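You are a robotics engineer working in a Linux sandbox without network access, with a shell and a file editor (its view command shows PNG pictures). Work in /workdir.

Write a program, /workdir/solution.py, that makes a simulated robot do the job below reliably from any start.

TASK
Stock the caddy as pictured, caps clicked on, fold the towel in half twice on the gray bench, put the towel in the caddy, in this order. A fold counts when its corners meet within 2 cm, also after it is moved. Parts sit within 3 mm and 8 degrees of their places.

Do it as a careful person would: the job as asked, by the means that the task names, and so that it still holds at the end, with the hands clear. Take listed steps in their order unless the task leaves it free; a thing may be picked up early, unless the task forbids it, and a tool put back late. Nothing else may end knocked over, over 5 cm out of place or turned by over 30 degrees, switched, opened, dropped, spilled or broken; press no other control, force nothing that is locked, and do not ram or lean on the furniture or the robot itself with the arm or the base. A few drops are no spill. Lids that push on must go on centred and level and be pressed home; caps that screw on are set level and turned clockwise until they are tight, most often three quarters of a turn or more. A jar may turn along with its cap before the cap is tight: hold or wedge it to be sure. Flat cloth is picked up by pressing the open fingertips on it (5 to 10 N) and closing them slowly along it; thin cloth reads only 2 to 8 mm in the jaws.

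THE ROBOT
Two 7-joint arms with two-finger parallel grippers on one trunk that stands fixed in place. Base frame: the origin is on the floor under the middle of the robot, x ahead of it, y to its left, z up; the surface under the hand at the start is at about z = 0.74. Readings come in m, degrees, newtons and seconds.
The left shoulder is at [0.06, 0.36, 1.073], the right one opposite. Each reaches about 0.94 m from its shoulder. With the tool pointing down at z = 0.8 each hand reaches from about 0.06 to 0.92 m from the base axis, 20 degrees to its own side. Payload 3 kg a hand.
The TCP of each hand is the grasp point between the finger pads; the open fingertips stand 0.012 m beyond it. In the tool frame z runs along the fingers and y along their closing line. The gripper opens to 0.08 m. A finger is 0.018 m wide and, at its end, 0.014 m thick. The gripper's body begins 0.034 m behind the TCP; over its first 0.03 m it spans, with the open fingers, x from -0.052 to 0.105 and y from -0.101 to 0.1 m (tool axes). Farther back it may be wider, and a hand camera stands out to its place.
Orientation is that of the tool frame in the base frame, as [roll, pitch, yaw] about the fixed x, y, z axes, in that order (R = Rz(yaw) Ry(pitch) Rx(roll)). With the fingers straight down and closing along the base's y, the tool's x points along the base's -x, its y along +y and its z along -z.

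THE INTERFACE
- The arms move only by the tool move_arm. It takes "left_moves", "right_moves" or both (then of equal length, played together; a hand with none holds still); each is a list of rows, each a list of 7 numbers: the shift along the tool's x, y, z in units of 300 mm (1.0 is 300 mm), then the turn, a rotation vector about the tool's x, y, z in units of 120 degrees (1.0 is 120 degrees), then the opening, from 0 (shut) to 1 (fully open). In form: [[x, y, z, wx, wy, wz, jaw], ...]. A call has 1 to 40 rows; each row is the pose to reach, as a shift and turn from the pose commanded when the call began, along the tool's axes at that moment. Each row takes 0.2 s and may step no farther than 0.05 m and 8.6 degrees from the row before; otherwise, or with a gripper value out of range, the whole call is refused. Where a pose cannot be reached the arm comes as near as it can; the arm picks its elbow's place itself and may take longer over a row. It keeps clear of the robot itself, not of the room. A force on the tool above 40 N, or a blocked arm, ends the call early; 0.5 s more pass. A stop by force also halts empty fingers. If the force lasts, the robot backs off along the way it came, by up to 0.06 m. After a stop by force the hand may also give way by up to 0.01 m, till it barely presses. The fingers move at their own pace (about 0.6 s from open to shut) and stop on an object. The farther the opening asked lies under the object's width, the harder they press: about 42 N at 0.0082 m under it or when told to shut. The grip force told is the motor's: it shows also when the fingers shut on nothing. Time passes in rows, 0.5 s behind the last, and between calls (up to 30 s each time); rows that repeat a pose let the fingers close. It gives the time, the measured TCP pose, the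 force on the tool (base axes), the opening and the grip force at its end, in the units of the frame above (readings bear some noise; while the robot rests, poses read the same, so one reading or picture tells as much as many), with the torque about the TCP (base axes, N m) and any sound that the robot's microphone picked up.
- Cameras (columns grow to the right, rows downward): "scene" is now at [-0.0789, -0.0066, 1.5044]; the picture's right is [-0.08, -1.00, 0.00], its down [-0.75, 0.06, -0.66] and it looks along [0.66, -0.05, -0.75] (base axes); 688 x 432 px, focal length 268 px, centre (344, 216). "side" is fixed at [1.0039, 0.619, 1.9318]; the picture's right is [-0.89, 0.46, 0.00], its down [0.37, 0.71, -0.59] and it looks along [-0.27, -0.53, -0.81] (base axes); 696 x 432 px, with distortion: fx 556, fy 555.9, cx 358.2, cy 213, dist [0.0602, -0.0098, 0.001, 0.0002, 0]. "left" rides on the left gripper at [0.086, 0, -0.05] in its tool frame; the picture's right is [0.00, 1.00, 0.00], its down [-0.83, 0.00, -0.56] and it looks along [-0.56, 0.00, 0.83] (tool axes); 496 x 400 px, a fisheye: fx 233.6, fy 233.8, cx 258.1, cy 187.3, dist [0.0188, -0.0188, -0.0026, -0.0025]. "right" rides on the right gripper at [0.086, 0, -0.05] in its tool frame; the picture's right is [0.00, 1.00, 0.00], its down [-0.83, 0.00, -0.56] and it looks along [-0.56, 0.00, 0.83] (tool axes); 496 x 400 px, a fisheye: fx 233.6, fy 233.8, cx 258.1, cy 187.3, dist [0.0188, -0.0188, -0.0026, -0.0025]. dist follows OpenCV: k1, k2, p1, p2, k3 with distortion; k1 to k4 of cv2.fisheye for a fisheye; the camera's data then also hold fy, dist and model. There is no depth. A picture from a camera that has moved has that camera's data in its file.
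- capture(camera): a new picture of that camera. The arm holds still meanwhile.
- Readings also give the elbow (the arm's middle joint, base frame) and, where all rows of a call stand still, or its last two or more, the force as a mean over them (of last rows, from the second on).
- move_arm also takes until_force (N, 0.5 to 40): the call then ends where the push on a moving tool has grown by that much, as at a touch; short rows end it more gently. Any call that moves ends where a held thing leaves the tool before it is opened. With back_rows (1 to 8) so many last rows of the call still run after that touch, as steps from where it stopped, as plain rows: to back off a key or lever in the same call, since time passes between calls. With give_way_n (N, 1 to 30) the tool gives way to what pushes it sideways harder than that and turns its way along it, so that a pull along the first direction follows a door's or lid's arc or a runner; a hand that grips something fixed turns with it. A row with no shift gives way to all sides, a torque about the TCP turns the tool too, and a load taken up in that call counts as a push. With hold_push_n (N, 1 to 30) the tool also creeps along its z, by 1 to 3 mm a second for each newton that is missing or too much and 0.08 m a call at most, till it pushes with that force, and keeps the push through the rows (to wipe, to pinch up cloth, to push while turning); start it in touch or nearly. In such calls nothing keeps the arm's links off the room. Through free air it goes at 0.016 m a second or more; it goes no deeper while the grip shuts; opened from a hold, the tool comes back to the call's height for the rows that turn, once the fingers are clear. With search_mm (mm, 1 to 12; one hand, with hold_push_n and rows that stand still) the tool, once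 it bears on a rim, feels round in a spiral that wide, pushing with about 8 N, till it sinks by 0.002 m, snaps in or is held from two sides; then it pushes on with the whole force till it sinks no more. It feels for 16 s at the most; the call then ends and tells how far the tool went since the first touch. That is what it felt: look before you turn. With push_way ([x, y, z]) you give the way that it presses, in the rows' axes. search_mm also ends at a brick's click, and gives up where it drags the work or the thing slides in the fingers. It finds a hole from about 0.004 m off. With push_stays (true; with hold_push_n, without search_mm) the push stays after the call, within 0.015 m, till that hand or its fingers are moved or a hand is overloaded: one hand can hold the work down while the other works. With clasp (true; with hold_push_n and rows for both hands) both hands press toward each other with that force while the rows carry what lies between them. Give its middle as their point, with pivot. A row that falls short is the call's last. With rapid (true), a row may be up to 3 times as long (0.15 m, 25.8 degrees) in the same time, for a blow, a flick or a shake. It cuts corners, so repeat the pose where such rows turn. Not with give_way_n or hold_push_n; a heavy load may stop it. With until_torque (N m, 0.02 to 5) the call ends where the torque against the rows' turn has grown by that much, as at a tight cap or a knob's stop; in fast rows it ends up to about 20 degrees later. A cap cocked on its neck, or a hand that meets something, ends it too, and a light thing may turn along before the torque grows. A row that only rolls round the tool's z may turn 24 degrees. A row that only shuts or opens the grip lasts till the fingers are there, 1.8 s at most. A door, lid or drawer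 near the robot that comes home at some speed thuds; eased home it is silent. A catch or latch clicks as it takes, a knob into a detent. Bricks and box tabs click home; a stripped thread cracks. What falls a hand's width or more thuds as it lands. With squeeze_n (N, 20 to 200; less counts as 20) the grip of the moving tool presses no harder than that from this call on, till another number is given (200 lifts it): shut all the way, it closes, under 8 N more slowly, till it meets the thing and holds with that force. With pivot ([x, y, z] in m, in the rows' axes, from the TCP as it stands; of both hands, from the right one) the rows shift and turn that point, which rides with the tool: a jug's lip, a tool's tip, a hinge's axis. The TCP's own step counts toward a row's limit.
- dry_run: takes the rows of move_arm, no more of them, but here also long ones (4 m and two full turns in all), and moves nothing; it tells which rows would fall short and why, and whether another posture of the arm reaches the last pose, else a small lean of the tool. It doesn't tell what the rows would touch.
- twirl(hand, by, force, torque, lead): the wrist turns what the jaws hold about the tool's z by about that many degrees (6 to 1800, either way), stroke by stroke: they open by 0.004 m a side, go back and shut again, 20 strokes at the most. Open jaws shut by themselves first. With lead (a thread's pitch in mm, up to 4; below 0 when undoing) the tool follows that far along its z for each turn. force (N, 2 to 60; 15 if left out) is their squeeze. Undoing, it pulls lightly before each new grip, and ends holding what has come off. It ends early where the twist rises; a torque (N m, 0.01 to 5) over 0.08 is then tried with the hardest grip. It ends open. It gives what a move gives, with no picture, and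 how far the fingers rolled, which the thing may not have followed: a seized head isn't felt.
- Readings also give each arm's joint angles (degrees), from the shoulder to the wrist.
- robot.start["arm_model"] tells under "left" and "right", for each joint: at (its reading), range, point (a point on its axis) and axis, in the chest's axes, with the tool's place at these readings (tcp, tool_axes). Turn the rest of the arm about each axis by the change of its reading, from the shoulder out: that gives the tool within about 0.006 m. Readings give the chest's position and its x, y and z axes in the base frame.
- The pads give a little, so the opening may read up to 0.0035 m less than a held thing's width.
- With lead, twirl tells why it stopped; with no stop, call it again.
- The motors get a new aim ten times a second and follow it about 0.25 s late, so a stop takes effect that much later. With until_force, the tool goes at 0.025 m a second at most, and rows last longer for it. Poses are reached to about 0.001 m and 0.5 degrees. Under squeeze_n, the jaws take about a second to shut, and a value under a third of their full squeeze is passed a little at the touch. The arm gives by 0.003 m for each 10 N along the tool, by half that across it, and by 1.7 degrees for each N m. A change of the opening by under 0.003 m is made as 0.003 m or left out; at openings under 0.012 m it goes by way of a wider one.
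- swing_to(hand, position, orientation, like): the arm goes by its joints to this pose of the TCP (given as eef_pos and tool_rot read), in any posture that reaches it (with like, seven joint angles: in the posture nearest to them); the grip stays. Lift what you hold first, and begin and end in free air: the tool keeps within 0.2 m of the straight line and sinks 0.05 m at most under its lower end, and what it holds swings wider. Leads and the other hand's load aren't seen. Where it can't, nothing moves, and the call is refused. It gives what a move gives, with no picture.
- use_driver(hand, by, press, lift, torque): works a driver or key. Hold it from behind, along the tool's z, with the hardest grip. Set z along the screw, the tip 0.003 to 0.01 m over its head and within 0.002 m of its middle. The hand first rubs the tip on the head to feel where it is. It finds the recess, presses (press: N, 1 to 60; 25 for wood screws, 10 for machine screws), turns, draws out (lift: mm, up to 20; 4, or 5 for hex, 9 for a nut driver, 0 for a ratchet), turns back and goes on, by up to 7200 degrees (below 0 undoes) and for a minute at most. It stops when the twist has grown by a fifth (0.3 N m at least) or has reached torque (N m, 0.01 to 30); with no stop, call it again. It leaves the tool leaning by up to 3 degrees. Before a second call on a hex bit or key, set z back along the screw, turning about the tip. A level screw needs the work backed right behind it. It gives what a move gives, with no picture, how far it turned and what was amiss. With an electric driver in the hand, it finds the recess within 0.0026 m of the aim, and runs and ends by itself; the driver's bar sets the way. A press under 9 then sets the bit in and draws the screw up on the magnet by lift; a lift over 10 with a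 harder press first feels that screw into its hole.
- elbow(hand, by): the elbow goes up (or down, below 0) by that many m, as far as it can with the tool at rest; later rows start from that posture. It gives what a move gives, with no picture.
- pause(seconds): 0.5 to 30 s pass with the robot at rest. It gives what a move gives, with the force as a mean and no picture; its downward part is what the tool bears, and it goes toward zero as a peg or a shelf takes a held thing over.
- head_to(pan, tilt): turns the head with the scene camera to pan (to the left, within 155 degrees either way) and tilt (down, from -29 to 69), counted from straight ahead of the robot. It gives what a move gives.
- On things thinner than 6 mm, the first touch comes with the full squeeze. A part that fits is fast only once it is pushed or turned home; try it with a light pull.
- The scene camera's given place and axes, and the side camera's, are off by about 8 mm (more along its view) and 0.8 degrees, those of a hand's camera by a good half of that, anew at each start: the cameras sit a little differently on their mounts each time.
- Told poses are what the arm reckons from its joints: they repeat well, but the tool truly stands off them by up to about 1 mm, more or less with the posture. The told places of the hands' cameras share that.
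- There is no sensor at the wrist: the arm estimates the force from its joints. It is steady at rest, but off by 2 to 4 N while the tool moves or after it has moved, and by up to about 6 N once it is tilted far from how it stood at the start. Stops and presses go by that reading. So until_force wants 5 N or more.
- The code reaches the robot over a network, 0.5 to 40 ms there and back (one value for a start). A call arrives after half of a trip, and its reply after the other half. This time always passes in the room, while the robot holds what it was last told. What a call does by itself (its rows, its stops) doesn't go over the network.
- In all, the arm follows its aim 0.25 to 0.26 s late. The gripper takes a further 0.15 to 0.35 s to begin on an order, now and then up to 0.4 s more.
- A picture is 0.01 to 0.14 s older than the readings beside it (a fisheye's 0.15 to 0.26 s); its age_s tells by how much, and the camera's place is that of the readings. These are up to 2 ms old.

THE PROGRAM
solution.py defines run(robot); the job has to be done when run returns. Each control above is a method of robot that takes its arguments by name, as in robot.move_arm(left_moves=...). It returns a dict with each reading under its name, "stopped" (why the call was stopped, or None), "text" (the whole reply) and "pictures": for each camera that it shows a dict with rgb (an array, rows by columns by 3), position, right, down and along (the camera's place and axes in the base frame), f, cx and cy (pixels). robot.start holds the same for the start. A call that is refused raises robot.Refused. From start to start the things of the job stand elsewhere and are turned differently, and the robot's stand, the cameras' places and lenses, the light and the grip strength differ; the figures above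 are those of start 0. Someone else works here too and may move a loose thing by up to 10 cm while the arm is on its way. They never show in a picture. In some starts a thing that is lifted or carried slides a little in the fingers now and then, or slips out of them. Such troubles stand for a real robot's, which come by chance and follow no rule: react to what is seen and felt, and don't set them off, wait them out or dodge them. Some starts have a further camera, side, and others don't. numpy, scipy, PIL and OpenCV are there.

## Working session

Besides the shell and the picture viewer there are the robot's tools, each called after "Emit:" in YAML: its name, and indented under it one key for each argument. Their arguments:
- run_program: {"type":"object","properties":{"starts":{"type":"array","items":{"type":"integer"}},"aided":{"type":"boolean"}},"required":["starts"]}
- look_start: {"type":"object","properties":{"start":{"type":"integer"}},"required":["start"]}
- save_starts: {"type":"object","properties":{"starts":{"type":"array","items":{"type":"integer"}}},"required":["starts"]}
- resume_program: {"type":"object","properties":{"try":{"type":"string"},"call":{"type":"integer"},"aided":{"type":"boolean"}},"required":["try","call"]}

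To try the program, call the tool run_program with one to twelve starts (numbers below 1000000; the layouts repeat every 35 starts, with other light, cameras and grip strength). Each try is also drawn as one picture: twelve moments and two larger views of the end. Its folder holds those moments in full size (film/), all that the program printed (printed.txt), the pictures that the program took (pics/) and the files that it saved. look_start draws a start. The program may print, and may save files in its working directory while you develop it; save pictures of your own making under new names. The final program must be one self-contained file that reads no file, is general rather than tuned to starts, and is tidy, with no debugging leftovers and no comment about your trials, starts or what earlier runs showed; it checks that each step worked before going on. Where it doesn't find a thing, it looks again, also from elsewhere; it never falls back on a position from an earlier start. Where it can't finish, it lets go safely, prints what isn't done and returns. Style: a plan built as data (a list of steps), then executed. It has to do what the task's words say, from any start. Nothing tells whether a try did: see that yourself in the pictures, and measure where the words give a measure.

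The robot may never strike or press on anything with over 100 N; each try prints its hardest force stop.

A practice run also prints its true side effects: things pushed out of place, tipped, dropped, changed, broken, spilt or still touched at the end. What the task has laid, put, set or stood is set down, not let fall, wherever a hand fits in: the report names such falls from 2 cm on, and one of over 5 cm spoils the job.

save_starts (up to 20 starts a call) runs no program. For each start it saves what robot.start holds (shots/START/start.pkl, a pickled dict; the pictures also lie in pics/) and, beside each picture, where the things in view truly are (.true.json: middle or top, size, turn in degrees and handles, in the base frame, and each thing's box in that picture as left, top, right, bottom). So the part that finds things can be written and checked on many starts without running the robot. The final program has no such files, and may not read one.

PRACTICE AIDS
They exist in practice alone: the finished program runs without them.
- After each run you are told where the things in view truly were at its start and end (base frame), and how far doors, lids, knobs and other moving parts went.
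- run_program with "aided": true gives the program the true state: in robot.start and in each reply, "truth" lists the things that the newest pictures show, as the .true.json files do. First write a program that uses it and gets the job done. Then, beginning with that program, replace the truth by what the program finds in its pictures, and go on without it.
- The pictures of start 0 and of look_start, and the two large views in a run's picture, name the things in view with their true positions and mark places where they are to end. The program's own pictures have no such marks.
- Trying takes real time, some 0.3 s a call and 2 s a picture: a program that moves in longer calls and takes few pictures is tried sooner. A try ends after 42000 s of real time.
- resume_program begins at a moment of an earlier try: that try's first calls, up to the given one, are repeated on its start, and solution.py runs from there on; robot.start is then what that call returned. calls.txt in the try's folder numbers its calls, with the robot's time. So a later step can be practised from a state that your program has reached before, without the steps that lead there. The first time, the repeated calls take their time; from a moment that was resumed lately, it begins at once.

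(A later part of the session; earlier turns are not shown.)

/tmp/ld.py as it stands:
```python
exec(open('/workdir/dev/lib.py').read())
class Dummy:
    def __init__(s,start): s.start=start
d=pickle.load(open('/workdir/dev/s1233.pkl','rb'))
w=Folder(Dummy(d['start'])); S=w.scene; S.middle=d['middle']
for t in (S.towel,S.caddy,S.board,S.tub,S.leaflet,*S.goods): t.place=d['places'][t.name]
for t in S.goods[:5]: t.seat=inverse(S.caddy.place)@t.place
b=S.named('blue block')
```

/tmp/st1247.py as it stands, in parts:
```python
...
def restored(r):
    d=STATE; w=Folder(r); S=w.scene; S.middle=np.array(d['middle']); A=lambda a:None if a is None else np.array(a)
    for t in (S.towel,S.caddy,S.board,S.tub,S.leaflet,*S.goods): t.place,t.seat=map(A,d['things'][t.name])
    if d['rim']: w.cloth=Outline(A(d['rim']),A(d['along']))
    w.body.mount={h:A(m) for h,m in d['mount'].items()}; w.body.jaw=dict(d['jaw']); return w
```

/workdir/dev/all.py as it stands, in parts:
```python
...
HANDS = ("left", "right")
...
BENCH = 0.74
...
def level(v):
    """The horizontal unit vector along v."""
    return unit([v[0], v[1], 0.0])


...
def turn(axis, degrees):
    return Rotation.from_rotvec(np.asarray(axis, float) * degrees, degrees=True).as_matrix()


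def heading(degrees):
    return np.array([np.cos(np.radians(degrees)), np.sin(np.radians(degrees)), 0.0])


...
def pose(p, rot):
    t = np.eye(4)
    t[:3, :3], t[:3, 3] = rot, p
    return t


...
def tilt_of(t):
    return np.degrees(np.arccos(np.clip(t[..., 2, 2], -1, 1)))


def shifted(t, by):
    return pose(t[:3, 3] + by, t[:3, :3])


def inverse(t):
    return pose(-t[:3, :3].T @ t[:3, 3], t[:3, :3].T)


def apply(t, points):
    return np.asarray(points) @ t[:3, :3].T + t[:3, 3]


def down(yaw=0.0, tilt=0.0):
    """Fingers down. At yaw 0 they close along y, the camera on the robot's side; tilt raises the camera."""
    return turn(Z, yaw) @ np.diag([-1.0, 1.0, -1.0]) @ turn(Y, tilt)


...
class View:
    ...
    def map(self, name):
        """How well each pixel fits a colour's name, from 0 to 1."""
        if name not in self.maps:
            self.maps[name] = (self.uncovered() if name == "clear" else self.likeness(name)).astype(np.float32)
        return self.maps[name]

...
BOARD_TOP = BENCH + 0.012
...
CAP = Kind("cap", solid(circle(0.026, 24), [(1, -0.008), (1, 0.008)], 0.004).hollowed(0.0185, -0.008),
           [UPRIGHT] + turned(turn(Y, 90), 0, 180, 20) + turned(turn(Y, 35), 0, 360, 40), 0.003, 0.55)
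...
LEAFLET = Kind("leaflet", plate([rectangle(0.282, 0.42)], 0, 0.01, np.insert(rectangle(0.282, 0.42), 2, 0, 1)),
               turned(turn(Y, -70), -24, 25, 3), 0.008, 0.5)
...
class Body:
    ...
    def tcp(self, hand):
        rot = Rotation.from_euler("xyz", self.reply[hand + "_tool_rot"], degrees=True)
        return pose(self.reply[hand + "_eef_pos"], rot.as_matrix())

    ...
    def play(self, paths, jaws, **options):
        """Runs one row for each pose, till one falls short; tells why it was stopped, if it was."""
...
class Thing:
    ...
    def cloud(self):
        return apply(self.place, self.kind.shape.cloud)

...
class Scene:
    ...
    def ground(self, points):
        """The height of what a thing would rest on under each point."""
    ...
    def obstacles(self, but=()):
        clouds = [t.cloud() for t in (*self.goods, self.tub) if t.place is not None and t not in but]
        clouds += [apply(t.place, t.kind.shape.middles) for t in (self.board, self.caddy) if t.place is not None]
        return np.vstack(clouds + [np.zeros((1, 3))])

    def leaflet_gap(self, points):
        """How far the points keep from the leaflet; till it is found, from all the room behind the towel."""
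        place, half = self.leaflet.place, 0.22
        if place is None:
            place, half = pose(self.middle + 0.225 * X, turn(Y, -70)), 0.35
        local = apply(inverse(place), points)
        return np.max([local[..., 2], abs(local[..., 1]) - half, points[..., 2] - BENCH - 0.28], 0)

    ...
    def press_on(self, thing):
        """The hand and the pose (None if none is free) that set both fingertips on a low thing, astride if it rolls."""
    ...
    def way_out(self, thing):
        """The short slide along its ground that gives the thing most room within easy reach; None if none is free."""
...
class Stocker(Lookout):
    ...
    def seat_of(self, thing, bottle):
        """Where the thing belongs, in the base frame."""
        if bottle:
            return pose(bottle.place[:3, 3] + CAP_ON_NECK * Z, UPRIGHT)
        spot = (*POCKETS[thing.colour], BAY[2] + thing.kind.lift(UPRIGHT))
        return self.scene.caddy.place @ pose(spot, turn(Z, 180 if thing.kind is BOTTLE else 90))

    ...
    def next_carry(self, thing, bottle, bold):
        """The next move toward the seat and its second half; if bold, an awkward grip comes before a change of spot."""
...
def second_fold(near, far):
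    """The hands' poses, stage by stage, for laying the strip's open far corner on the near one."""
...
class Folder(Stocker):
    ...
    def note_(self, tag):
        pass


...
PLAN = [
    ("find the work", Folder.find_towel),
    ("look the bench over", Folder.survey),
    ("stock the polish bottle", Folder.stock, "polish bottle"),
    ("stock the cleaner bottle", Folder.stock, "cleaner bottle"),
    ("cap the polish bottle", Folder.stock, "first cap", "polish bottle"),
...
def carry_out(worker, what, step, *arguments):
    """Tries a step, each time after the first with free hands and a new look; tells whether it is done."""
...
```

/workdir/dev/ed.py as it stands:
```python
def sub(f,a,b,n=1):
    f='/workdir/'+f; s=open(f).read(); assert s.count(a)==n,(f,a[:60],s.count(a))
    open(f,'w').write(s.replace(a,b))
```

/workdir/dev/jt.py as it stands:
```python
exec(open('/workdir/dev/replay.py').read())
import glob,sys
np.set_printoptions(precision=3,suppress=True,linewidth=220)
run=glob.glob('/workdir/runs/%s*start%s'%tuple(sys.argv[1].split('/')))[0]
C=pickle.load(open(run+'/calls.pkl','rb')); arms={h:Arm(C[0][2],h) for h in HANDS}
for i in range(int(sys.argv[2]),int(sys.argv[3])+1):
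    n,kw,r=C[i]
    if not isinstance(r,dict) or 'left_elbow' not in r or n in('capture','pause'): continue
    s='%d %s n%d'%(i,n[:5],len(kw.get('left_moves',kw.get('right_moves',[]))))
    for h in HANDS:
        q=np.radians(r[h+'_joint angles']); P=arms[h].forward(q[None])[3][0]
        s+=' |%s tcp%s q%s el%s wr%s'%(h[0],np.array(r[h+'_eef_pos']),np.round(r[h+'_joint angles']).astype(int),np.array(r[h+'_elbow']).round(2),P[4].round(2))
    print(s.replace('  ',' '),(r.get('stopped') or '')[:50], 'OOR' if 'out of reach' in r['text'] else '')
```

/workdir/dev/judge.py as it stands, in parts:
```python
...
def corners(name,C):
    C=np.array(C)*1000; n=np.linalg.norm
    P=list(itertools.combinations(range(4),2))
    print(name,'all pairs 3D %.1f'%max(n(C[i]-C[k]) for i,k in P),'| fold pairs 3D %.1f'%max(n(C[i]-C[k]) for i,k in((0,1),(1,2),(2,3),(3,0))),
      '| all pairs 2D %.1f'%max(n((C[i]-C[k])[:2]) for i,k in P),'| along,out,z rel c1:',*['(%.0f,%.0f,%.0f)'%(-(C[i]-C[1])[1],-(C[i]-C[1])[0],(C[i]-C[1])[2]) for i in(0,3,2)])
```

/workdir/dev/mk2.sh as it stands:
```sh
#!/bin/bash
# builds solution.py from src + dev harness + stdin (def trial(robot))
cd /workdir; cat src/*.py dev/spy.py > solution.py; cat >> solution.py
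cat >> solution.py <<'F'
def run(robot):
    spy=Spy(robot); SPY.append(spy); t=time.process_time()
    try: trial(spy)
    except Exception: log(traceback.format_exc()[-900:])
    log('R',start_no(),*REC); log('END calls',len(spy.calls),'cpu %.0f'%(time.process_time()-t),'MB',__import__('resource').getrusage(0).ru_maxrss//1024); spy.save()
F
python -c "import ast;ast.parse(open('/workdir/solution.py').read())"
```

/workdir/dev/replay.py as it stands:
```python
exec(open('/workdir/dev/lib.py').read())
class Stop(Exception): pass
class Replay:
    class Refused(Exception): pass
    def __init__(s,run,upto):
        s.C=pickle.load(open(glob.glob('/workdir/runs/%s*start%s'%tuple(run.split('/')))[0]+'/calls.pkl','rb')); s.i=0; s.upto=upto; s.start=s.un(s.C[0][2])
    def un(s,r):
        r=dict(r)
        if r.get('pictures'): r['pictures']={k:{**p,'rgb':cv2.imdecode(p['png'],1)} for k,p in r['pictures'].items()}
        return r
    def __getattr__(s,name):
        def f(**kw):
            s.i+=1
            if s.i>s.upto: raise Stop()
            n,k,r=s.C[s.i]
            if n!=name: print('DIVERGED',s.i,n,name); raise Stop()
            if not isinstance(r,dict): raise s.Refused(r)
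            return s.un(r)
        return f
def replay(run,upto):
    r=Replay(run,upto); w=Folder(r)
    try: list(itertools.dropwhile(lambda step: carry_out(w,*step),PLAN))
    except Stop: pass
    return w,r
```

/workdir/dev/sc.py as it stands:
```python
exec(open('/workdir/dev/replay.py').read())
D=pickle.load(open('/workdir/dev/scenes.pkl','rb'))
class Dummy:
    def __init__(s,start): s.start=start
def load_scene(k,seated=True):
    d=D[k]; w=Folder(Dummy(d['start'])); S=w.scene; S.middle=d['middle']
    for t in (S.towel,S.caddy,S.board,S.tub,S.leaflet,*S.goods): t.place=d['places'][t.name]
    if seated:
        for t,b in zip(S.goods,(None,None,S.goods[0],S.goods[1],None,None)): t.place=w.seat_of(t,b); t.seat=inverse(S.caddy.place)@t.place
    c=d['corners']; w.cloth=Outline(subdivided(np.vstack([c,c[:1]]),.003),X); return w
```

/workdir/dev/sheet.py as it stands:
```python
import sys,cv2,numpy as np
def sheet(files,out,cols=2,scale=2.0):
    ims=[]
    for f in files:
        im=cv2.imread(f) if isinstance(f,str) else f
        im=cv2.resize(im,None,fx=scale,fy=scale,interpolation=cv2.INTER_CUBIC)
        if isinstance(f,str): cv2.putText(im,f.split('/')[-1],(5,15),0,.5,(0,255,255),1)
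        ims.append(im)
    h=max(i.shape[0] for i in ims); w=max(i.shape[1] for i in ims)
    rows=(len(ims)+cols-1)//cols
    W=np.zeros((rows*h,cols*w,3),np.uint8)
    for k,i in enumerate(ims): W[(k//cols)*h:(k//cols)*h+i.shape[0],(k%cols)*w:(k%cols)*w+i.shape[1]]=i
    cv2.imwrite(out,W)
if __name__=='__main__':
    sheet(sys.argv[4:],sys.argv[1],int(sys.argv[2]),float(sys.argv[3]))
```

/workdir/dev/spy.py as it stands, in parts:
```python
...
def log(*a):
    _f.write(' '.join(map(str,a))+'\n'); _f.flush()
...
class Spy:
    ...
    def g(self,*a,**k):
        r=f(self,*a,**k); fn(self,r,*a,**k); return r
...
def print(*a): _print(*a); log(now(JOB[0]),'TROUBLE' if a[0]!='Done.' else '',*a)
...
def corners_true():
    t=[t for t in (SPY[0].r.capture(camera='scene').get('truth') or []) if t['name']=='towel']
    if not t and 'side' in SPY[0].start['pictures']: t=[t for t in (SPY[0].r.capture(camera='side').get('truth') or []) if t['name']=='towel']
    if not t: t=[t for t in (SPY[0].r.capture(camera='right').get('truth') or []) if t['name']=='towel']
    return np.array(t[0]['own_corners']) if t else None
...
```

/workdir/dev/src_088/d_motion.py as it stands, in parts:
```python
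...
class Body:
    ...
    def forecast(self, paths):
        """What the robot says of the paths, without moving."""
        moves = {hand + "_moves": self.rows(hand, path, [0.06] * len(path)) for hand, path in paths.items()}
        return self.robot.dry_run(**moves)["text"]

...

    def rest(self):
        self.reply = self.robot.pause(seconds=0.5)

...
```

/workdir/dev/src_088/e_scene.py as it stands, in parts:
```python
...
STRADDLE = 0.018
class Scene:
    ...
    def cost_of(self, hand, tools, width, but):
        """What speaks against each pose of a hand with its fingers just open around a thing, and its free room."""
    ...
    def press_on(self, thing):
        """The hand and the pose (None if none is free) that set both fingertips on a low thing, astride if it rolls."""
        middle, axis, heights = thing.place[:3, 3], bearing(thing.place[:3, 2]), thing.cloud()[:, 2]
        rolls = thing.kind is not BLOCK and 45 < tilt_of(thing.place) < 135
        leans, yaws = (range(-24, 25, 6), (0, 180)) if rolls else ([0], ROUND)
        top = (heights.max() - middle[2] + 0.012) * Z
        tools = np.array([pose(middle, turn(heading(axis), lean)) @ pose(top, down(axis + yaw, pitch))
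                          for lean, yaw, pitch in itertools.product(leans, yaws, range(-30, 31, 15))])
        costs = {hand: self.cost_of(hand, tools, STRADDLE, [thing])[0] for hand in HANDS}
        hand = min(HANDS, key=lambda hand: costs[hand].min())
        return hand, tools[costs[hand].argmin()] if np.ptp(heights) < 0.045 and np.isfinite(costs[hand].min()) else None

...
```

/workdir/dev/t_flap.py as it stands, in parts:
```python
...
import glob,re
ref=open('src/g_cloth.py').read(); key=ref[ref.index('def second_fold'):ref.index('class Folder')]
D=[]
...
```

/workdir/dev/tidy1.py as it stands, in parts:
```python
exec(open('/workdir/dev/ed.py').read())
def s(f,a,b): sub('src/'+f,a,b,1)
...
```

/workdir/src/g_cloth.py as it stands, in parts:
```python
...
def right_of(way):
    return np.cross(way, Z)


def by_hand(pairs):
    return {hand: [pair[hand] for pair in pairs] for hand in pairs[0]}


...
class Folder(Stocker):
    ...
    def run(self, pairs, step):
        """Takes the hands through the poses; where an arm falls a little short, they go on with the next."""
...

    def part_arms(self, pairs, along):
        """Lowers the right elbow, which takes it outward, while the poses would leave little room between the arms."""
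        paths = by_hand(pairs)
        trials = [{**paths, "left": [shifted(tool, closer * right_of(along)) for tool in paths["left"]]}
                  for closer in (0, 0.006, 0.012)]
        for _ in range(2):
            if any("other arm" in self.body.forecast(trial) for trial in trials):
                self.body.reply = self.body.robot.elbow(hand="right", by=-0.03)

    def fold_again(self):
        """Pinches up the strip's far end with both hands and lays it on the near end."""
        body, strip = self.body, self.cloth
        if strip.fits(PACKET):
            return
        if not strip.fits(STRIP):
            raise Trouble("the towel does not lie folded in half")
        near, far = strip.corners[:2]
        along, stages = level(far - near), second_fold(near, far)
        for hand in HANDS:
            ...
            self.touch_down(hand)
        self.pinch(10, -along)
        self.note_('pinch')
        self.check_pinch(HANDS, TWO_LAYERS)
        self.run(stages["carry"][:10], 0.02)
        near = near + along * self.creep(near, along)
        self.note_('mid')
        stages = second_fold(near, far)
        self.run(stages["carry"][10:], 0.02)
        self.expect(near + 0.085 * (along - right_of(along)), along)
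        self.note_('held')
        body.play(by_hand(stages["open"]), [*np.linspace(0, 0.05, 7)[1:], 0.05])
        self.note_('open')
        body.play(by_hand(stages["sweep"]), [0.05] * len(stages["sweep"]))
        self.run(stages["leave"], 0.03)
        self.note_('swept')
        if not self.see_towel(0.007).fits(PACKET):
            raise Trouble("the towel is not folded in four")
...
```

```bash
cd /workdir; nproc; free -g | head -2; cat dev/lib.py | head -20; cat > dev/t_tight.py <<'E'
exec(open('/workdir/dev/sc.py').read())
import multiprocessing as mp, time
def case(n):
    rng=np.random.default_rng(n); k=n%35; w=load_scene(k,seated=False); S=w.scene
    for _ in range(200):
        i=rng.integers(6); t=S.goods[i]
        if t.place is None: continue
        old=t.place; d=rng.uniform(.05,.1)*heading(rng.uniform(0,360)); P=pose(old[:3,3]+d,turn(Z,rng.uniform(0,360))@old[:3,:3])
        c=apply(P,t.kind.shape.cloud); g=S.ground(c)
        if np.ptp(g)>.003 or g.max()>BOARD_TOP+.002: continue
        P[2,3]+=g.max()-c[:,2].min(); c=apply(P,t.kind.shape.cloud)
        O=S.obstacles([t]); O=O[O[:,2]>BOARD_TOP+.002]
        if spatial.cKDTree(O[:,:2]).query(c[:,:2])[0].min()<.012 or S.leaflet_gap(c).min()<.01 or P[0,3]<S.middle[0]-.19: continue
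        big=np.vstack([S.tub.cloud(),apply(S.leaflet.place,LEAFLET.shape.middles)])
        if spatial.cKDTree(big).query(P[:3,3])[0]>.13: continue
        break
    else: return None
    for u,b in list(zip(S.goods,(None,None,S.goods[0],S.goods[1],None,None)))[:i]: u.place=w.seat_of(u,b); u.seat=inverse(S.caddy.place)@u.place
    t.place=P; t.doubt=0; bottle=S.goods[i-2] if t.kind is CAP else None
    c,f=w.next_carry(t,bottle,False)
    if c is not None and c.thing is t: return n,t.name,'ok'
    pr=S.press_on(t)[1] is not None; wy=S.way_out(t) is not None
    info='tilt %.0f rel %s leaf %.0f tub %.0f'%(tilt_of(P),np.round(P[:3,3]-S.middle,2)[:2],1e3*S.leaflet_gap(t.cloud()).min(),1e3*spatial.cKDTree(S.tub.cloud()).query(t.cloud())[0].min())
    return n,t.name,'other' if c is not None else 'draw' if pr and wy else 'NONE',pr,wy,info
if __name__=='__main__':
    N=eval(sys.argv[1]); t=time.time()
    with mp.Pool(int(sys.argv[2])) as p: R=[r for r in p.map(case,N,1) if r]
    import collections; print(len(R),collections.Counter(r[2] for r in R),time.time()-t)
    for r in R:
        if r[2] in('NONE','other') and not(r[2]=='other' and r[3] and r[4]): print(*r)
E
OMP_NUM_THREADS=1 OPENBLAS_NUM_THREADS=1 timeout 560 python dev/t_tight.py "range(210)" 3
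```

```text
2
               total        used        free      shared  buff/cache   available
Mem:               3           0           2           0           1           3
import sys,json,glob,pickle,os,time
sys.path.insert(0,'/workdir/dev')
exec(compile(''.join(open(f).read() for f in sorted(glob.glob('/workdir/src/*.py'))),'/workdir/dev/all.py','exec'))
open('/workdir/dev/all.py','w').write(''.join(open(f).read() for f in sorted(glob.glob('/workdir/src/*.py'))))
from sheet import sheet
np.set_printoptions(precision=4,suppress=True,linewidth=200)
def mm(v): return np.round(np.array(v)*1000,1).tolist()
def load(f):
    d=json.load(open(f[:-4]+'.json')); d['rgb']=cv2.imread(f)[...,::-1].copy(); return View(d)
def top(v,c,u,z,half=(.2,.2),res=.001):
    "rectified: picture up = u"
    e=np.cross(u,Z); a=np.arange(half[0],-half[0],-res); b=np.arange(-half[1],half[1],res)
    P=at_height(c,z)+a[:,None,None]*u+b[None,:,None]*e
    return v.sample(P)[...,::-1].copy()
def runs(*tags): return [r for t in tags for r in sorted(glob.glob('/workdir/runs/%s*'%t),key=lambda r:int(r.split('start')[-1]))]
def calls(run):
    C=pickle.load(open(run+'/calls.pkl','rb'))
    for n,kw,r in C:
        if isinstance(r,dict):
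            for p in (r.get('pictures') or {}).values(): p['rgb']=cv2.imdecode(p['png'],1)
210 Counter({'ok': 207, 'draw': 3}) 87.81603026390076
```

```bash
cd /workdir; OMP_NUM_THREADS=1 OPENBLAS_NUM_THREADS=1 timeout 570 python dev/t_tight.py "range(210,1300)" 2
```

```text
1090 Counter({'ok': 1048, 'draw': 30, 'other': 7, 'NONE': 5}) 427.4550256729126
758 cleaner bottle NONE False True tilt 90 rel [0.19 0.26] leaf 10 tub 139
1058 blue block NONE False True tilt 90 rel [0.2  0.29] leaf 11 tub 85
1083 second cap other False True tilt 0 rel [-0.06  0.43] leaf 245 tub 32
1115 cleaner bottle NONE False True tilt 90 rel [0.16 0.14] leaf 14 tub 258
1153 polish bottle NONE False True tilt 90 rel [0.21 0.26] leaf 19 tub 148
1220 cleaner bottle NONE False True tilt 90 rel [0.14 0.1 ] leaf 11 tub 299
```

```bash
cd /workdir; python - <<'P'
exec(open('dev/ed.py').read())
sub('src/e_scene.py','''        top = (heights.max() - middle[2] + 0.012) * Z
        tools = np.array([pose(middle, turn(heading(axis), lean)) @ pose(top, down(axis + yaw, pitch))
                          for lean, yaw, pitch in itertools.product(leans, yaws, range(-30, 31, 15))])
        costs = {hand: self.cost_of(hand, tools, STRADDLE, [thing])[0] for hand in HANDS}
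''','''        offs = [0] if thing.kind is CAP else (0, -0.015, 0.015)
        top = (heights.max() - middle[2] + 0.012) * Z
        ways = np.array(list(itertools.product(offs, leans, yaws, range(-40, 41, 5))))
        tools = np.array([pose(middle + off * heading(axis), turn(heading(axis), lean))
                          @ pose(top, down(axis + yaw, pitch)) for off, lean, yaw, pitch in ways])
        costs = {hand: self.cost_of(hand, tools, STRADDLE, [thing])[0] + 100 * abs(ways[:, 0]) for hand in HANDS}
''',1)
P
OMP_NUM_THREADS=1 timeout 570 python dev/t_tight.py "[758,1058,1083,1115,1153,1220]" 2; cat > /tmp/a.py <<'E'
exec(open('/tmp/ld.py').read())
t=time.time(); print(S.press_on(b),S.way_out(b),time.time()-t)
E
python /tmp/a.py
```

```text
6 Counter({'NONE': 3, 'draw': 2, 'other': 1}) 8.117571353912354
758 cleaner bottle NONE False True tilt 90 rel [0.19 0.26] leaf 10 tub 139
1083 second cap other False True tilt 0 rel [-0.06  0.43] leaf 245 tub 32
1115 cleaner bottle NONE False True tilt 90 rel [0.16 0.14] leaf 14 tub 258
1153 polish bottle NONE False True tilt 90 rel [0.21 0.26] leaf 19 tub 148
('left', array([[-0.6953,  0.6414,  0.3242,  0.6718],
       [ 0.5813,  0.7672, -0.2711,  0.1379],
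       [-0.4226,  0.    , -0.9063,  0.7916],
       [ 0.    ,  0.    ,  0.    ,  1.    ]])) [-0.0354  0.0354  0.    ] 0.7905099391937256
```

```bash
cd /workdir; python - <<'P'
exec(open('dev/ed.py').read())
sub('src/g_cloth.py','''    def part_arms(self, pairs, along):
        """Lowers the right elbow, which takes it outward, while the poses would leave little room between the arms."""
        paths = by_hand(pairs)
        trials = [{**paths, "left": [shifted(tool, closer * right_of(along)) for tool in paths["left"]]}
                  for closer in (0, 0.006, 0.012)]
        for _ in range(2):
            if any("other arm" in self.body.forecast(trial) for trial in trials):
                self.body.reply = self.body.robot.elbow(hand="right", by=-0.03)
''','''    def part_arms(self, pairs, along):
        """Lowers the right elbow, which takes it outward, while the poses would leave little room between the arms."""
        paths = by_hand(pairs)
        trials = [{**paths, "left": [shifted(tool, closer * right_of(along)) for tool in paths["left"]]}
                  for closer in (0, 0.006, 0.012)]
        for _ in range(2):
            if any("other arm" in self.body.forecast(trial) for trial in trials):
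                self.body.lower_elbow("right")

    def lay_over(self, pairs):
        """Ends the carry of the second fold; where the arms are held up, it goes back and tries in another posture."""
        try:
            self.run(pairs, 0.02)
        except Trouble:
            self.run(pairs[:1], 0.02)
            self.body.lower_elbow("right")
            self.run(pairs[1:], 0.02)
''',1)
sub('src/g_cloth.py','''        self.run(stages["carry"][10:], 0.02)
''','''        self.part_arms(stages["carry"][10:] + stages["open"] + stages["sweep"], along)
        self.lay_over(stages["carry"][10:])
''',1)
sub('src/d_motion.py','''    def rest(self):
''','''    def lower_elbow(self, hand):
        self.reply = self.robot.elbow(hand=hand, by=-0.03)

    def rest(self):
''',1)
P
git -C /workdir status 2>/dev/null | head -1; cp -r src /tmp/src_new; rm -rf src; cp -r dev/src_088 src; python dev/state.py 089/1233 249 > /tmp/st1233.py; rm -rf src; cp -r /tmp/src_new src; rm -rf /tmp/src_new; grep -o "'at': [0-9]*" /tmp/st1233.py
(cat /tmp/st1233.py; cat <<'E'
def trial(r):
    w=restored(r); k=[s[0] for s in PLAN].index('stock the blue block')
    undone=list(itertools.dropwhile(lambda step:carry_out(w,*step),PLAN[k:])); print('Not done' if undone else 'Done.')
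E
) | dev/mk2.sh
```

```text
'at': 250
```

Emit:
resume_program:
  try: "089_start1233"
  call: 249
  aided: true

```text
start 1233: the program ran to its end; ended at 947 s after 284 calls; force stops 0; side effects: none; picture: runs/095_start1233/film.png
truly, at the start (base frame, m): polish bottle middle [0.58, 0.21, 0.758], turned 78.0 degrees; cleaner bottle middle [0.448, 0.198, 0.795], turned 134.0 degrees; red buffing block middle [0.399, 0.143, 0.782], turned -96.0 degrees; blue buffing block middle [0.599, 0.134, 0.76], turned 23.0 degrees; black bottle cap middle [0.308, 0.129, 0.76], turned 24.0 degrees; black bottle cap middle [0.353, 0.242, 0.748], turned -16.0 degrees; towel middle [0.467, -0.171, 0.741], its own corners [[0.293, 0.009, 0.741], [0.292, -0.333, 0.741], [0.633, -0.343, 0.741], [0.634, 0.0, 0.741]], 100% lying open; gray bench top [0.647, -0.17, 0.74], turned 90.0 degrees; caddy top [0.481, -0.5, 0.746], turned -90.0 degrees; care goods board middle [0.418, 0.155, 0.746], turned -82.0 degrees; caddy middle [0.452, -0.5, 0.752], turned -90.0 degrees; care kit leaflet middle [0.81, -0.102, 0.873], turned -72.0 degrees
truly, at the end (base frame, m): polish bottle middle [0.33, -0.413, 0.789], turned -89.0 degrees; cleaner bottle middle [0.329, -0.47, 0.789], turned -90.0 degrees; red buffing block middle [0.329, -0.53, 0.776], turned -90.0 degrees; blue buffing block middle [0.329, -0.588, 0.776], turned -90.0 degrees; black bottle cap middle [0.33, -0.413, 0.83], turned -124.0 degrees; black bottle cap middle [0.329, -0.47, 0.83], turned -140.0 degrees; towel middle [0.481, -0.5, 0.751], its own corners [[0.401, -0.426, 0.763], [0.399, -0.427, 0.747], [0.4, -0.42, 0.748], [0.4, -0.416, 0.758]], 27% lying open; gray bench top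 [0.647, -0.17, 0.74], turned 90.0 degrees; caddy top [0.481, -0.5, 0.746], turned -90.0 degrees; caddy middle [0.452, -0.5, 0.752], turned -90.0 degrees
stock the blue block: the blue block is not in the grip
fold it in half again: the hands fall short
Done.
```

```bash
cd /workdir; grep -v "TOUCH; $\|let go" runs/$(ls runs | tail -1)/log.txt | cut -c1-420
```

```text
#0 t441 PLAN none
#12 t470   around blue block e[1.6,-0.8,0.3] t90/90 ±0
#12 t470 PLAN none
#23 t496   around blue block e[1.6,-0.8,0.3] t90/90 ±0
#23 t496 PLAN blue block left set_down lean 40>50 goal tilt 0 open 9 at [-0.0, -5.4, 24.5]
    #26 pick q0.94 d[-0.5,-0.4,-0.0] 0.6° blue block e[1.2,-1.2,0.3] t90/90
    #33 grip g0.00 d[-0.5,1.0,0.6] 5.7° guess e[0.4,-0.3,1.8] t0/180 w 0.0384
#43 t532   around blue block e[0.7,-0.7,-0.8] t0/180 ±0
#43 t532 PLAN blue block right LAST lean 0>0 goal tilt 0 open 22 at [0.0, 0.0, 14.0]
    #47 pick q0.94 d[-1.8,-0.3,-0.0] 0.8° blue block e[-1.1,-1.0,-0.8] t0/180
  #52 t553 move_arm heard: thud | stopped in row 10 (right hand): the held thing left the tool
#54 t554 TROUBLE stock the blue block: the blue block is not in the grip
#85 t591 SURVEY polish bottle e[-1.6,1.5,0.6] t0/0 y-1±0 | cleaner bottle e[-0.6,-0.0,0.7] t0/0 y-0±0 | first cap e[-2.0,1.7,-0.0] t0/0 | second cap e[-0.4,0.5,-0.0] t0/0 | red block e[-0.6,-0.0,0.0] t0/0 | blue block e[0.3,-1.2,-2.0] t90/89 | caddy e[-1.0,-0.1,0.6] t0/0 | tub (no truth)
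#85 t591 PLAN blue block right set_down lean 50>40 goal tilt 0 open 22 at [0.0, 4.5, 17.4]
    #91 pick q0.86 d[-1.6,0.8,-0.1] 0.1° blue block e[-1.3,-0.4,-2.1] t90/89
    #98 grip g-0.00 d[0.4,0.7,-1.3] 2.5° guess e[-0.5,1.3,-0.7] t0/179 w 0.0384
#108 t636   around blue block e[-1.1,-0.5,-1.9] t0/179 ±0
#108 t636 PLAN blue block right LAST lean 0>0 goal tilt 0 open 22 at [0.0, 0.0, 14.0]
    #111 pick q0.95 d[-0.1,-0.0,-0.1] 0.2° blue block e[-1.2,-0.5,-2.0] t0/179
    #118 grip g0.02 d[-1.5,0.6,0.9] 0.9° guess e[-0.8,1.3,0.3] t0/179 w 0.0241
    #121 grip g0.03 d[-2.0,0.6,1.9] 0.9° guess e[-0.3,0.7,-0.4] t1/179 w 0.0241
    #121 insert q0.83 d[-0.1,0.3,0.1] 0.2° caddy e[-1.1,0.2,0.8] t0/0
#125 t668 PROBES 2 push 0 True high 0.4
    #130 check_seat q0.63 d[-0.5,1.3,0.0] 0.2° blue block e[-0.7,0.2,-0.0] t0/180
#136 t683   towel [338.9, 341.2, 337.6, 340.1] misfit 10 dir -1 1,0 -2,1 -1,-2 1,-2
#170 t740   towel [348.5, 164.0, 349.1, 170.1] misfit 14 dir 20 -0,1 -4,1
  #201 t779 move_arm right hand out of reach, approached as far as the arm can: row 8 (row 8: joint 5, 6 at its end (1 is at the shoulder); short by 0.026 m and 0.0 degrees)
#201 t779 TROUBLE fold it in half again: the hands fall short
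  #203 t781 move_arm right hand out of reach, approached as far as the arm can: row 1 (row 1: joint 5, 6 at its end (1 is at the shoulder); short by 0.006 m and 0.0 degrees)
  #208 t794 move_arm right hand out of reach, approached as far as the arm can: row 10 (row 10: joint 5, 6 at its end (1 is at the shoulder); short by 0.016 m and 5.0 degrees)
#216 t809   towel [172.3, 178.4, 166.1, 171.2] misfit 10 dir 19 -1,-2
#233 t848   towel [170.0, 180.4, 165.1, 172.1] misfit 12 dir -135 -1,2
#246 t883   towel [170.3, 180.1, 166.5, 171.2] misfit 12 dir -147 -2,2
#261 t924   towel [166.6, 181.1, 158.5, 165.9] misfit 13 dir -128 6,16
#272 t947   towel [169.1, 180.1, 160.3, 168.3] misfit 12 dir -92 -2,1
#272 t947  Done.
R 1233 strip[-20.0, 20.0]@20 f1[-9,3 -9,4] pinch[b4,5 w6.5,7.1] creep-4 mid[b-2,6 w4.8,3.1] held[b-2,5 w4.8,3.1] open[b-2,5 12,6 -7,6 -9,5 z22,20 M30] slid[-5,5 -16,5 -10,4 z17,12 M21] iron[-6,5 -16,5 -10,4 z15,12 M21] iron[-11,3 -16,2 -10,3 z14,11 M20] flap[-10,5 -16,5 -9,5 z14,11 M20] grip w3.1 in w3.1 rel[-2,-4 -6,-6 -7,-2 z11,14 M17] END[-1,-2 -11,-1 -7,-1 z16,11 M16]
END calls 273 cpu 29 MB 222
```

```bash
cd /workdir; python dev/jt.py 095/1233 191 213 | sed 's/|l tcp[^|]*//' | cut -c1-200
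```

```text
198 move_ n8 |r tcp[ 0.358 -0.258 0.772] q[ 28 17 -12 172 -14 -20 -82] el[ 0.22 -0.3  1.35] wr[ 0.25 -0.31 0.96]  
199 move_ n7 |r tcp[ 0.334 -0.267 0.772] q[ 18 11 -5 172 -19 -4 -79] el[ 0.2 -0.32 1.37] wr[ 0.26 -0.31 0.98]  
200 move_ n7 |r tcp[ 0.287 -0.284 0.764] q[  7  16  -8 164 -108  -2  -3] el[ 0.22 -0.35 1.35] wr[ 0.31 -0.37 0.97]  
201 move_ n10 |r tcp[ 0.415 -0.258 0.856] q[ 37  21 -25 129 -164 -33  68] el[ 0.23 -0.28 1.34] wr[ 0.5 -0.26 1.06]  OOR
202 move_ n4 |r tcp[ 0.415 -0.258 0.856] q[ 37  21 -25 129 -164 -33  68] el[ 0.23 -0.28 1.34] wr[ 0.5 -0.26 1.06]  
203 move_ n4 |r tcp[ 0.415 -0.258 0.859] q[ 37  20 -25 129 -163 -33  67] el[ 0.22 -0.28 1.34] wr[ 0.5 -0.26 1.07]  OOR
204 move_ n7 |r tcp[ 0.414 -0.259 0.93 ] q[ 122  6 -111 142 -162 -22  80] el[ 0.12 -0.32 1.39] wr[ 0.43 -0.28 1.15]  
205 move_ n20 |r tcp[ 0.414 -0.258 0.93 ] q[ 122  6 -111 142 -162 -22  80] el[ 0.12 -0.31 1.39] wr[ 0.43 -0.28 1.15]  
206 swing n0 |r tcp[ 0.414 -0.258 0.93 ] q[ 122  6 -111 142 -162 -22  80] el[ 0.12 -0.31 1.39] wr[ 0.43 -0.28 1.15]  
207 move_ n1 |r tcp[ 0.415 -0.258 0.93 ] q[ 122  6 -111 142 -162 -22  80] el[ 0.12 -0.31 1.39] wr[ 0.43 -0.28 1.15]  
208 move_ n14 |r tcp[ 0.402 -0.428 1.013] q[ 114  27 -127 142 -163 -33  96] el[ 0.08 -0.24 1.38] wr[ 0.41 -0.4  1.24]  OOR
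209 swing n0 |r tcp[ 0.38 -0.5  1.05] q[-22 -35 -2 155 -1 60 -83] el[-0.04 -0.32 1.38] wr[ 0.3 -0.47 1.26]  
210 move_ n1 |r tcp[ 0.38 -0.5  1.05] q[-22 -35 -2 155 -1 60 -83] el[-0.04 -0.32 1.38] wr[ 0.3 -0.47 1.26]  
211 move_ n11 |r tcp[ 0.389 -0.155 0.96 ] q[ -8 -8 41 140  0 67 -13] el[ 0.09 -0.31 1.39] wr[ 0.37 -0.14 1.18]  
```

```bash
cd /workdir; cat > /tmp/head1247.py <<'E'
def prep(r):
    w=restored(r); b=w.body; near,far=w.cloth.corners[:2]; along=level(far-near); out=right_of(along); near=near-.006*along
    stages=second_fold(near,far); w.note_('=before')
    w.part_arms(stages["carry"][10:] + stages["open"] + stages["sweep"],along)
    return w,b,stages,along,out,near,far
def show(w,tag,along):
    C=corners_true(); out=right_of(along); f=lambda p:'(%.0f,%.0f,%.0f)'%((p-C[1])@along*1e3,(p-C[1])@out*1e3,(p[2]-BENCH)*1e3)
    log(tag,'tcp',f(w.body.tcp('right')[:3,3]),'c0',f(C[0]),'c3',f(C[3]),'c2',f(C[2]),'c1',C[1])
E
(cat /tmp/st1247.py /tmp/head1247.py; cat <<'E'
def trial(r):
    w,b,stages,along,out,near,far=prep(r)
    w.run(stages["carry"][10:], 0.02); show(w,'held',along)
    b.play(by_hand(stages["open"]), [*np.linspace(0, 0.05, 7)[1:], 0.05]); show(w,'open',along)
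    for i,p in enumerate(stages['sweep']):
        b.play(by_hand([p]), [0.05]); show(w,'s%d'%i,along)
    w.run(stages["leave"][:2], 0.03); show(w,'left',along)
E
) | dev/mk2.sh
```

```text
(no output)
```

Emit:
resume_program:
  try: "089_start1247"
  call: 307
  aided: true

```text
start 1247: the program ran to its end; ended at 516 s after 26 calls; force stops 0; side effects: none; picture: runs/096_start1247/film.png
truly, at the start (base frame, m): polish bottle middle [0.315, 0.101, 0.795], turned 27.0 degrees; cleaner bottle middle [0.509, 0.025, 0.795], turned -60.0 degrees; red buffing block middle [0.319, -0.018, 0.782], turned -61.0 degrees; blue buffing block middle [0.407, -0.075, 0.753], turned 34.0 degrees; black bottle cap middle [0.431, -0.032, 0.748], turned -163.0 degrees; black bottle cap middle [0.453, 0.016, 0.76], turned -100.0 degrees; towel middle [0.467, -0.27, 0.741], its own corners [[0.295, -0.09, 0.741], [0.292, -0.433, 0.741], [0.633, -0.443, 0.741], [0.634, -0.099, 0.741]], 100% lying open; gray bench top [0.647, -0.27, 0.74], turned 90.0 degrees; caddy top [0.481, -0.6, 0.746], turned -90.0 degrees; caddy middle [0.452, -0.6, 0.752], turned -90.0 degrees; care goods board middle [0.393, 0.058, 0.746], turned -84.0 degrees; towel tub middle [0.669, 0.213, 0.77], turned -99.0 degrees
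truly, at the end (base frame, m): polish bottle middle [0.329, -0.511, 0.789], turned -90.0 degrees; cleaner bottle middle [0.329, -0.569, 0.789], turned -90.0 degrees; red buffing block middle [0.329, -0.631, 0.776], turned -90.0 degrees; blue buffing block middle [0.33, -0.688, 0.776], turned -90.0 degrees; black bottle cap middle [0.329, -0.569, 0.83], turned -6.0 degrees; black bottle cap middle [0.329, -0.511, 0.83], turned 124.0 degrees; towel middle [0.377, -0.23, 0.747], its own corners [[0.322, -0.328, 0.759], [0.331, -0.321, 0.741], [0.324, -0.329, 0.742], [0.31, -0.332, 0.744]], 27% lying open; gray bench top [0.647, -0.27, 0.74], turned 90.0 degrees; caddy top [0.481, -0.6, 0.746], turned -90.0 degrees; care goods board middle [0.393, 0.058, 0.746], turned -84.0 degrees; caddy middle [0.452, -0.6, 0.752], turned -90.0 degrees
```

```bash
cd /workdir; cat runs/$(ls runs | tail -1)/log.txt | cut -c1-200
```

```text
held tcp (44,-18,33) c0 (50,6,18) c3 (41,2,54) c2 (-9,6,2) c1 [ 0.331 -0.321  0.741]
open tcp (19,-17,31) c0 (15,3,27) c3 (-6,1,32) c2 (-9,6,2) c1 [ 0.331 -0.321  0.741]
s0 tcp (11,-18,30) c0 (6,5,24) c3 (-15,4,20) c2 (-9,6,3) c1 [ 0.331 -0.321  0.741]
s1 tcp (5,-18,27) c0 (5,5,24) c3 (-23,5,4) c2 (-9,6,2) c1 [ 0.331 -0.321  0.741]
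s2 tcp (-4,-18,25) c0 (5,5,24) c3 (-23,5,4) c2 (-9,6,2) c1 [ 0.331 -0.321  0.741]
s3 tcp (-10,-18,24) c0 (5,5,24) c3 (-23,5,4) c2 (-9,6,2) c1 [ 0.331 -0.321  0.741]
s4 tcp (-18,-18,24) c0 (2,5,24) c3 (-23,5,4) c2 (-9,6,2) c1 [ 0.331 -0.321  0.741]
s5 tcp (-24,-18,25) c0 (-9,3,21) c3 (-23,5,4) c2 (-9,6,2) c1 [ 0.331 -0.321  0.741]
s6 tcp (-31,-18,24) c0 (-14,4,14) c3 (-23,5,4) c2 (-9,6,2) c1 [ 0.331 -0.321  0.741]
left tcp (3,-18,60) c0 (-11,4,19) c3 (-23,5,4) c2 (-9,6,2) c1 [ 0.331 -0.321  0.741]
R 1247
END calls 16 cpu 0 MB 154
```

```bash
cd /workdir && cat dev/final.sh && ls src dev | head -100 && diff -rq src dev/src_088
```

```text
#!/bin/bash
# builds the final solution.py
cd /workdir
python - <<'P'
import glob,re,ast
s=''.join(open(f).read() for f in sorted(glob.glob('src/*.py')))
s=s.replace('\n    def note_(self, tag):\n        pass\n','')
s=re.sub(r"\n *self\.note_\([^\n]*\)",'',s)
assert 'note_' not in s
ast.parse(s); open('solution.py','w').write(s)
print(len(s.split('\n')),'lines; longest',max(map(len,s.split('\n'))))
P
dev:
a.png
again.sh
all.py
b.png
bot.pkl
brief.sh
cache.py
caps.pkl
chain.py
cl.sh
cloth.sh
cs.py
ed.py
explore_base.py
final.sh
final_075.py
final_086.py
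final_088.py
flap.pkl
full.sh
held.pkl
jj.py
jt.py
judge.py
lab.pkl
lab2.pkl
lablib.py
last_cloth_experiment.py
lastruns.sh
leaf.json
lf.py
lib.py
listing.py
listing2.py
lit.py
litall.py
logs.sh
loose.pkl
mk.sh
mk2.sh
mk_caddy.py
mk_held.py
mk_lab.py
mkcaps.py
mkcaps2.py
mounts.pkl
mounts2.pkl
pics.py
replay.py
s1233.pkl
sc.py
scenes.pkl
sheet.py
sp.py
sp2.py
spy.py
src_051
src_054
src_059
src_062
src_067
src_074
src_075
src_085
src_086
src_088
state.py
stock.sh
sum.sh
t.py
t_a.py
t_aim.py
t_b.py
t_bay.py
t_bot.py
t_bot2.py
t_caddy.py
t_cal.py
t_cal2.py
t_cal3.py
t_cal4.py
t_cap.py
t_capz.py
t_fit.py
t_flap.py
t_hand.py
t_held.pkl
t_held.py
t_held2.py
t_ho.py
t_ho2.py
t_kin.py
t_lab.py
t_lab2.py
t_lab3.py
t_label.py
t_lay.py
t_leaf.py
t_map.py
Files src/d_motion.py and dev/src_088/d_motion.py differ
Files src/e_scene.py and dev/src_088/e_scene.py differ
Files src/g_cloth.py and dev/src_088/g_cloth.py differ
```

```bash
cd /workdir && diff -ru dev/src_088 src; bash dev/final.sh; cat dev/judge.py | head -60
```

```text
diff -ru dev/src_088/d_motion.py src/d_motion.py
--- dev/src_088/d_motion.py	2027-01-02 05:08:49.012856838 +0000
+++ src/d_motion.py	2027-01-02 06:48:38.798565584 +0000
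@@ -125,6 +125,9 @@
         if self.move({hand: goal}) or not self.is_at(hand, goal):
             raise Trouble(f"the {hand} hand fell short")
 
+    def lower_elbow(self, hand):
+        self.reply = self.robot.elbow(hand=hand, by=-0.03)
+
     def rest(self):
         self.reply = self.robot.pause(seconds=0.5)
 
diff -ru dev/src_088/e_scene.py src/e_scene.py
--- dev/src_088/e_scene.py	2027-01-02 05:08:49.012936018 +0000
+++ src/e_scene.py	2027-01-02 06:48:38.798672294 +0000
@@ -275,10 +275,12 @@
         middle, axis, heights = thing.place[:3, 3], bearing(thing.place[:3, 2]), thing.cloud()[:, 2]
         rolls = thing.kind is not BLOCK and 45 < tilt_of(thing.place) < 135
         leans, yaws = (range(-24, 25, 6), (0, 180)) if rolls else ([0], ROUND)
+        offs = [0] if thing.kind is CAP else (0, -0.015, 0.015)
         top = (heights.max() - middle[2] + 0.012) * Z
-        tools = np.array([pose(middle, turn(heading(axis), lean)) @ pose(top, down(axis + yaw, pitch))
-                          for lean, yaw, pitch in itertools.product(leans, yaws, range(-30, 31, 15))])
-        costs = {hand: self.cost_of(hand, tools, STRADDLE, [thing])[0] for hand in HANDS}
+        ways = np.array(list(itertools.product(offs, leans, yaws, range(-40, 41, 5))))
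+        tools = np.array([pose(middle + off * heading(axis), turn(heading(axis), lean))
+                          @ pose(top, down(axis + yaw, pitch)) for off, lean, yaw, pitch in ways])
+        costs = {hand: self.cost_of(hand, tools, STRADDLE, [thing])[0] + 100 * abs(ways[:, 0]) for hand in HANDS}
         hand = min(HANDS, key=lambda hand: costs[hand].min())
         return hand, tools[costs[hand].argmin()] if np.ptp(heights) < 0.045 and np.isfinite(costs[hand].min()) else None
 
diff -ru dev/src_088/g_cloth.py src/g_cloth.py
--- dev/src_088/g_cloth.py	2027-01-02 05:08:49.013218908 +0000
+++ src/g_cloth.py	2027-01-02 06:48:38.798787324 +0000
@@ -286,7 +286,16 @@
                   for closer in (0, 0.006, 0.012)]
         for _ in range(2):
             if any("other arm" in self.body.forecast(trial) for trial in trials):
-                self.body.reply = self.body.robot.elbow(hand="right", by=-0.03)
+                self.body.lower_elbow("right")
+
+    def lay_over(self, pairs):
+        """Ends the carry of the second fold; where the arms are held up, it goes back and tries in another posture."""
+        try:
+            self.run(pairs, 0.02)
+        except Trouble:
+            self.run(pairs[:1], 0.02)
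+            self.body.lower_elbow("right")
+            self.run(pairs[1:], 0.02)
 
     def fold_again(self):
         """Pinches up the strip's far end with both hands and lays it on the near end."""
@@ -312,7 +321,8 @@
         near = near + along * self.creep(near, along)
         self.note_('mid')
         stages = second_fold(near, far)
-        self.run(stages["carry"][10:], 0.02)
+        self.part_arms(stages["carry"][10:] + stages["open"] + stages["sweep"], along)
+        self.lay_over(stages["carry"][10:])
         self.expect(near + 0.085 * (along - right_of(along)), along)
         self.note_('held')
         body.play(by_hand(stages["open"]), [*np.linspace(0, 0.05, 7)[1:], 0.05])
2095 lines; longest 120
import numpy as np, itertools
def corners(name,C):
    C=np.array(C)*1000; n=np.linalg.norm
    P=list(itertools.combinations(range(4),2))
    print(name,'all pairs 3D %.1f'%max(n(C[i]-C[k]) for i,k in P),'| fold pairs 3D %.1f'%max(n(C[i]-C[k]) for i,k in((0,1),(1,2),(2,3),(3,0))),
      '| all pairs 2D %.1f'%max(n((C[i]-C[k])[:2]) for i,k in P),'| along,out,z rel c1:',*['(%.0f,%.0f,%.0f)'%(-(C[i]-C[1])[1],-(C[i]-C[1])[0],(C[i]-C[1])[2]) for i in(0,3,2)])
```

```bash
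cd /workdir && cp solution.py dev/final_097.py && rm -rf dev/src_097 && cp -r src dev/src_097 && python -c "
import importlib.util as u
s=u.spec_from_file_location('s','solution.py'); m=u.module_from_spec(s); s.loader.exec_module(m); print('ok', m.run)"; grep -n "open(\|pickle\|imwrite\|truth" solution.py | head
```

```text
ok <function run at 0x7f88a50b5620>
```

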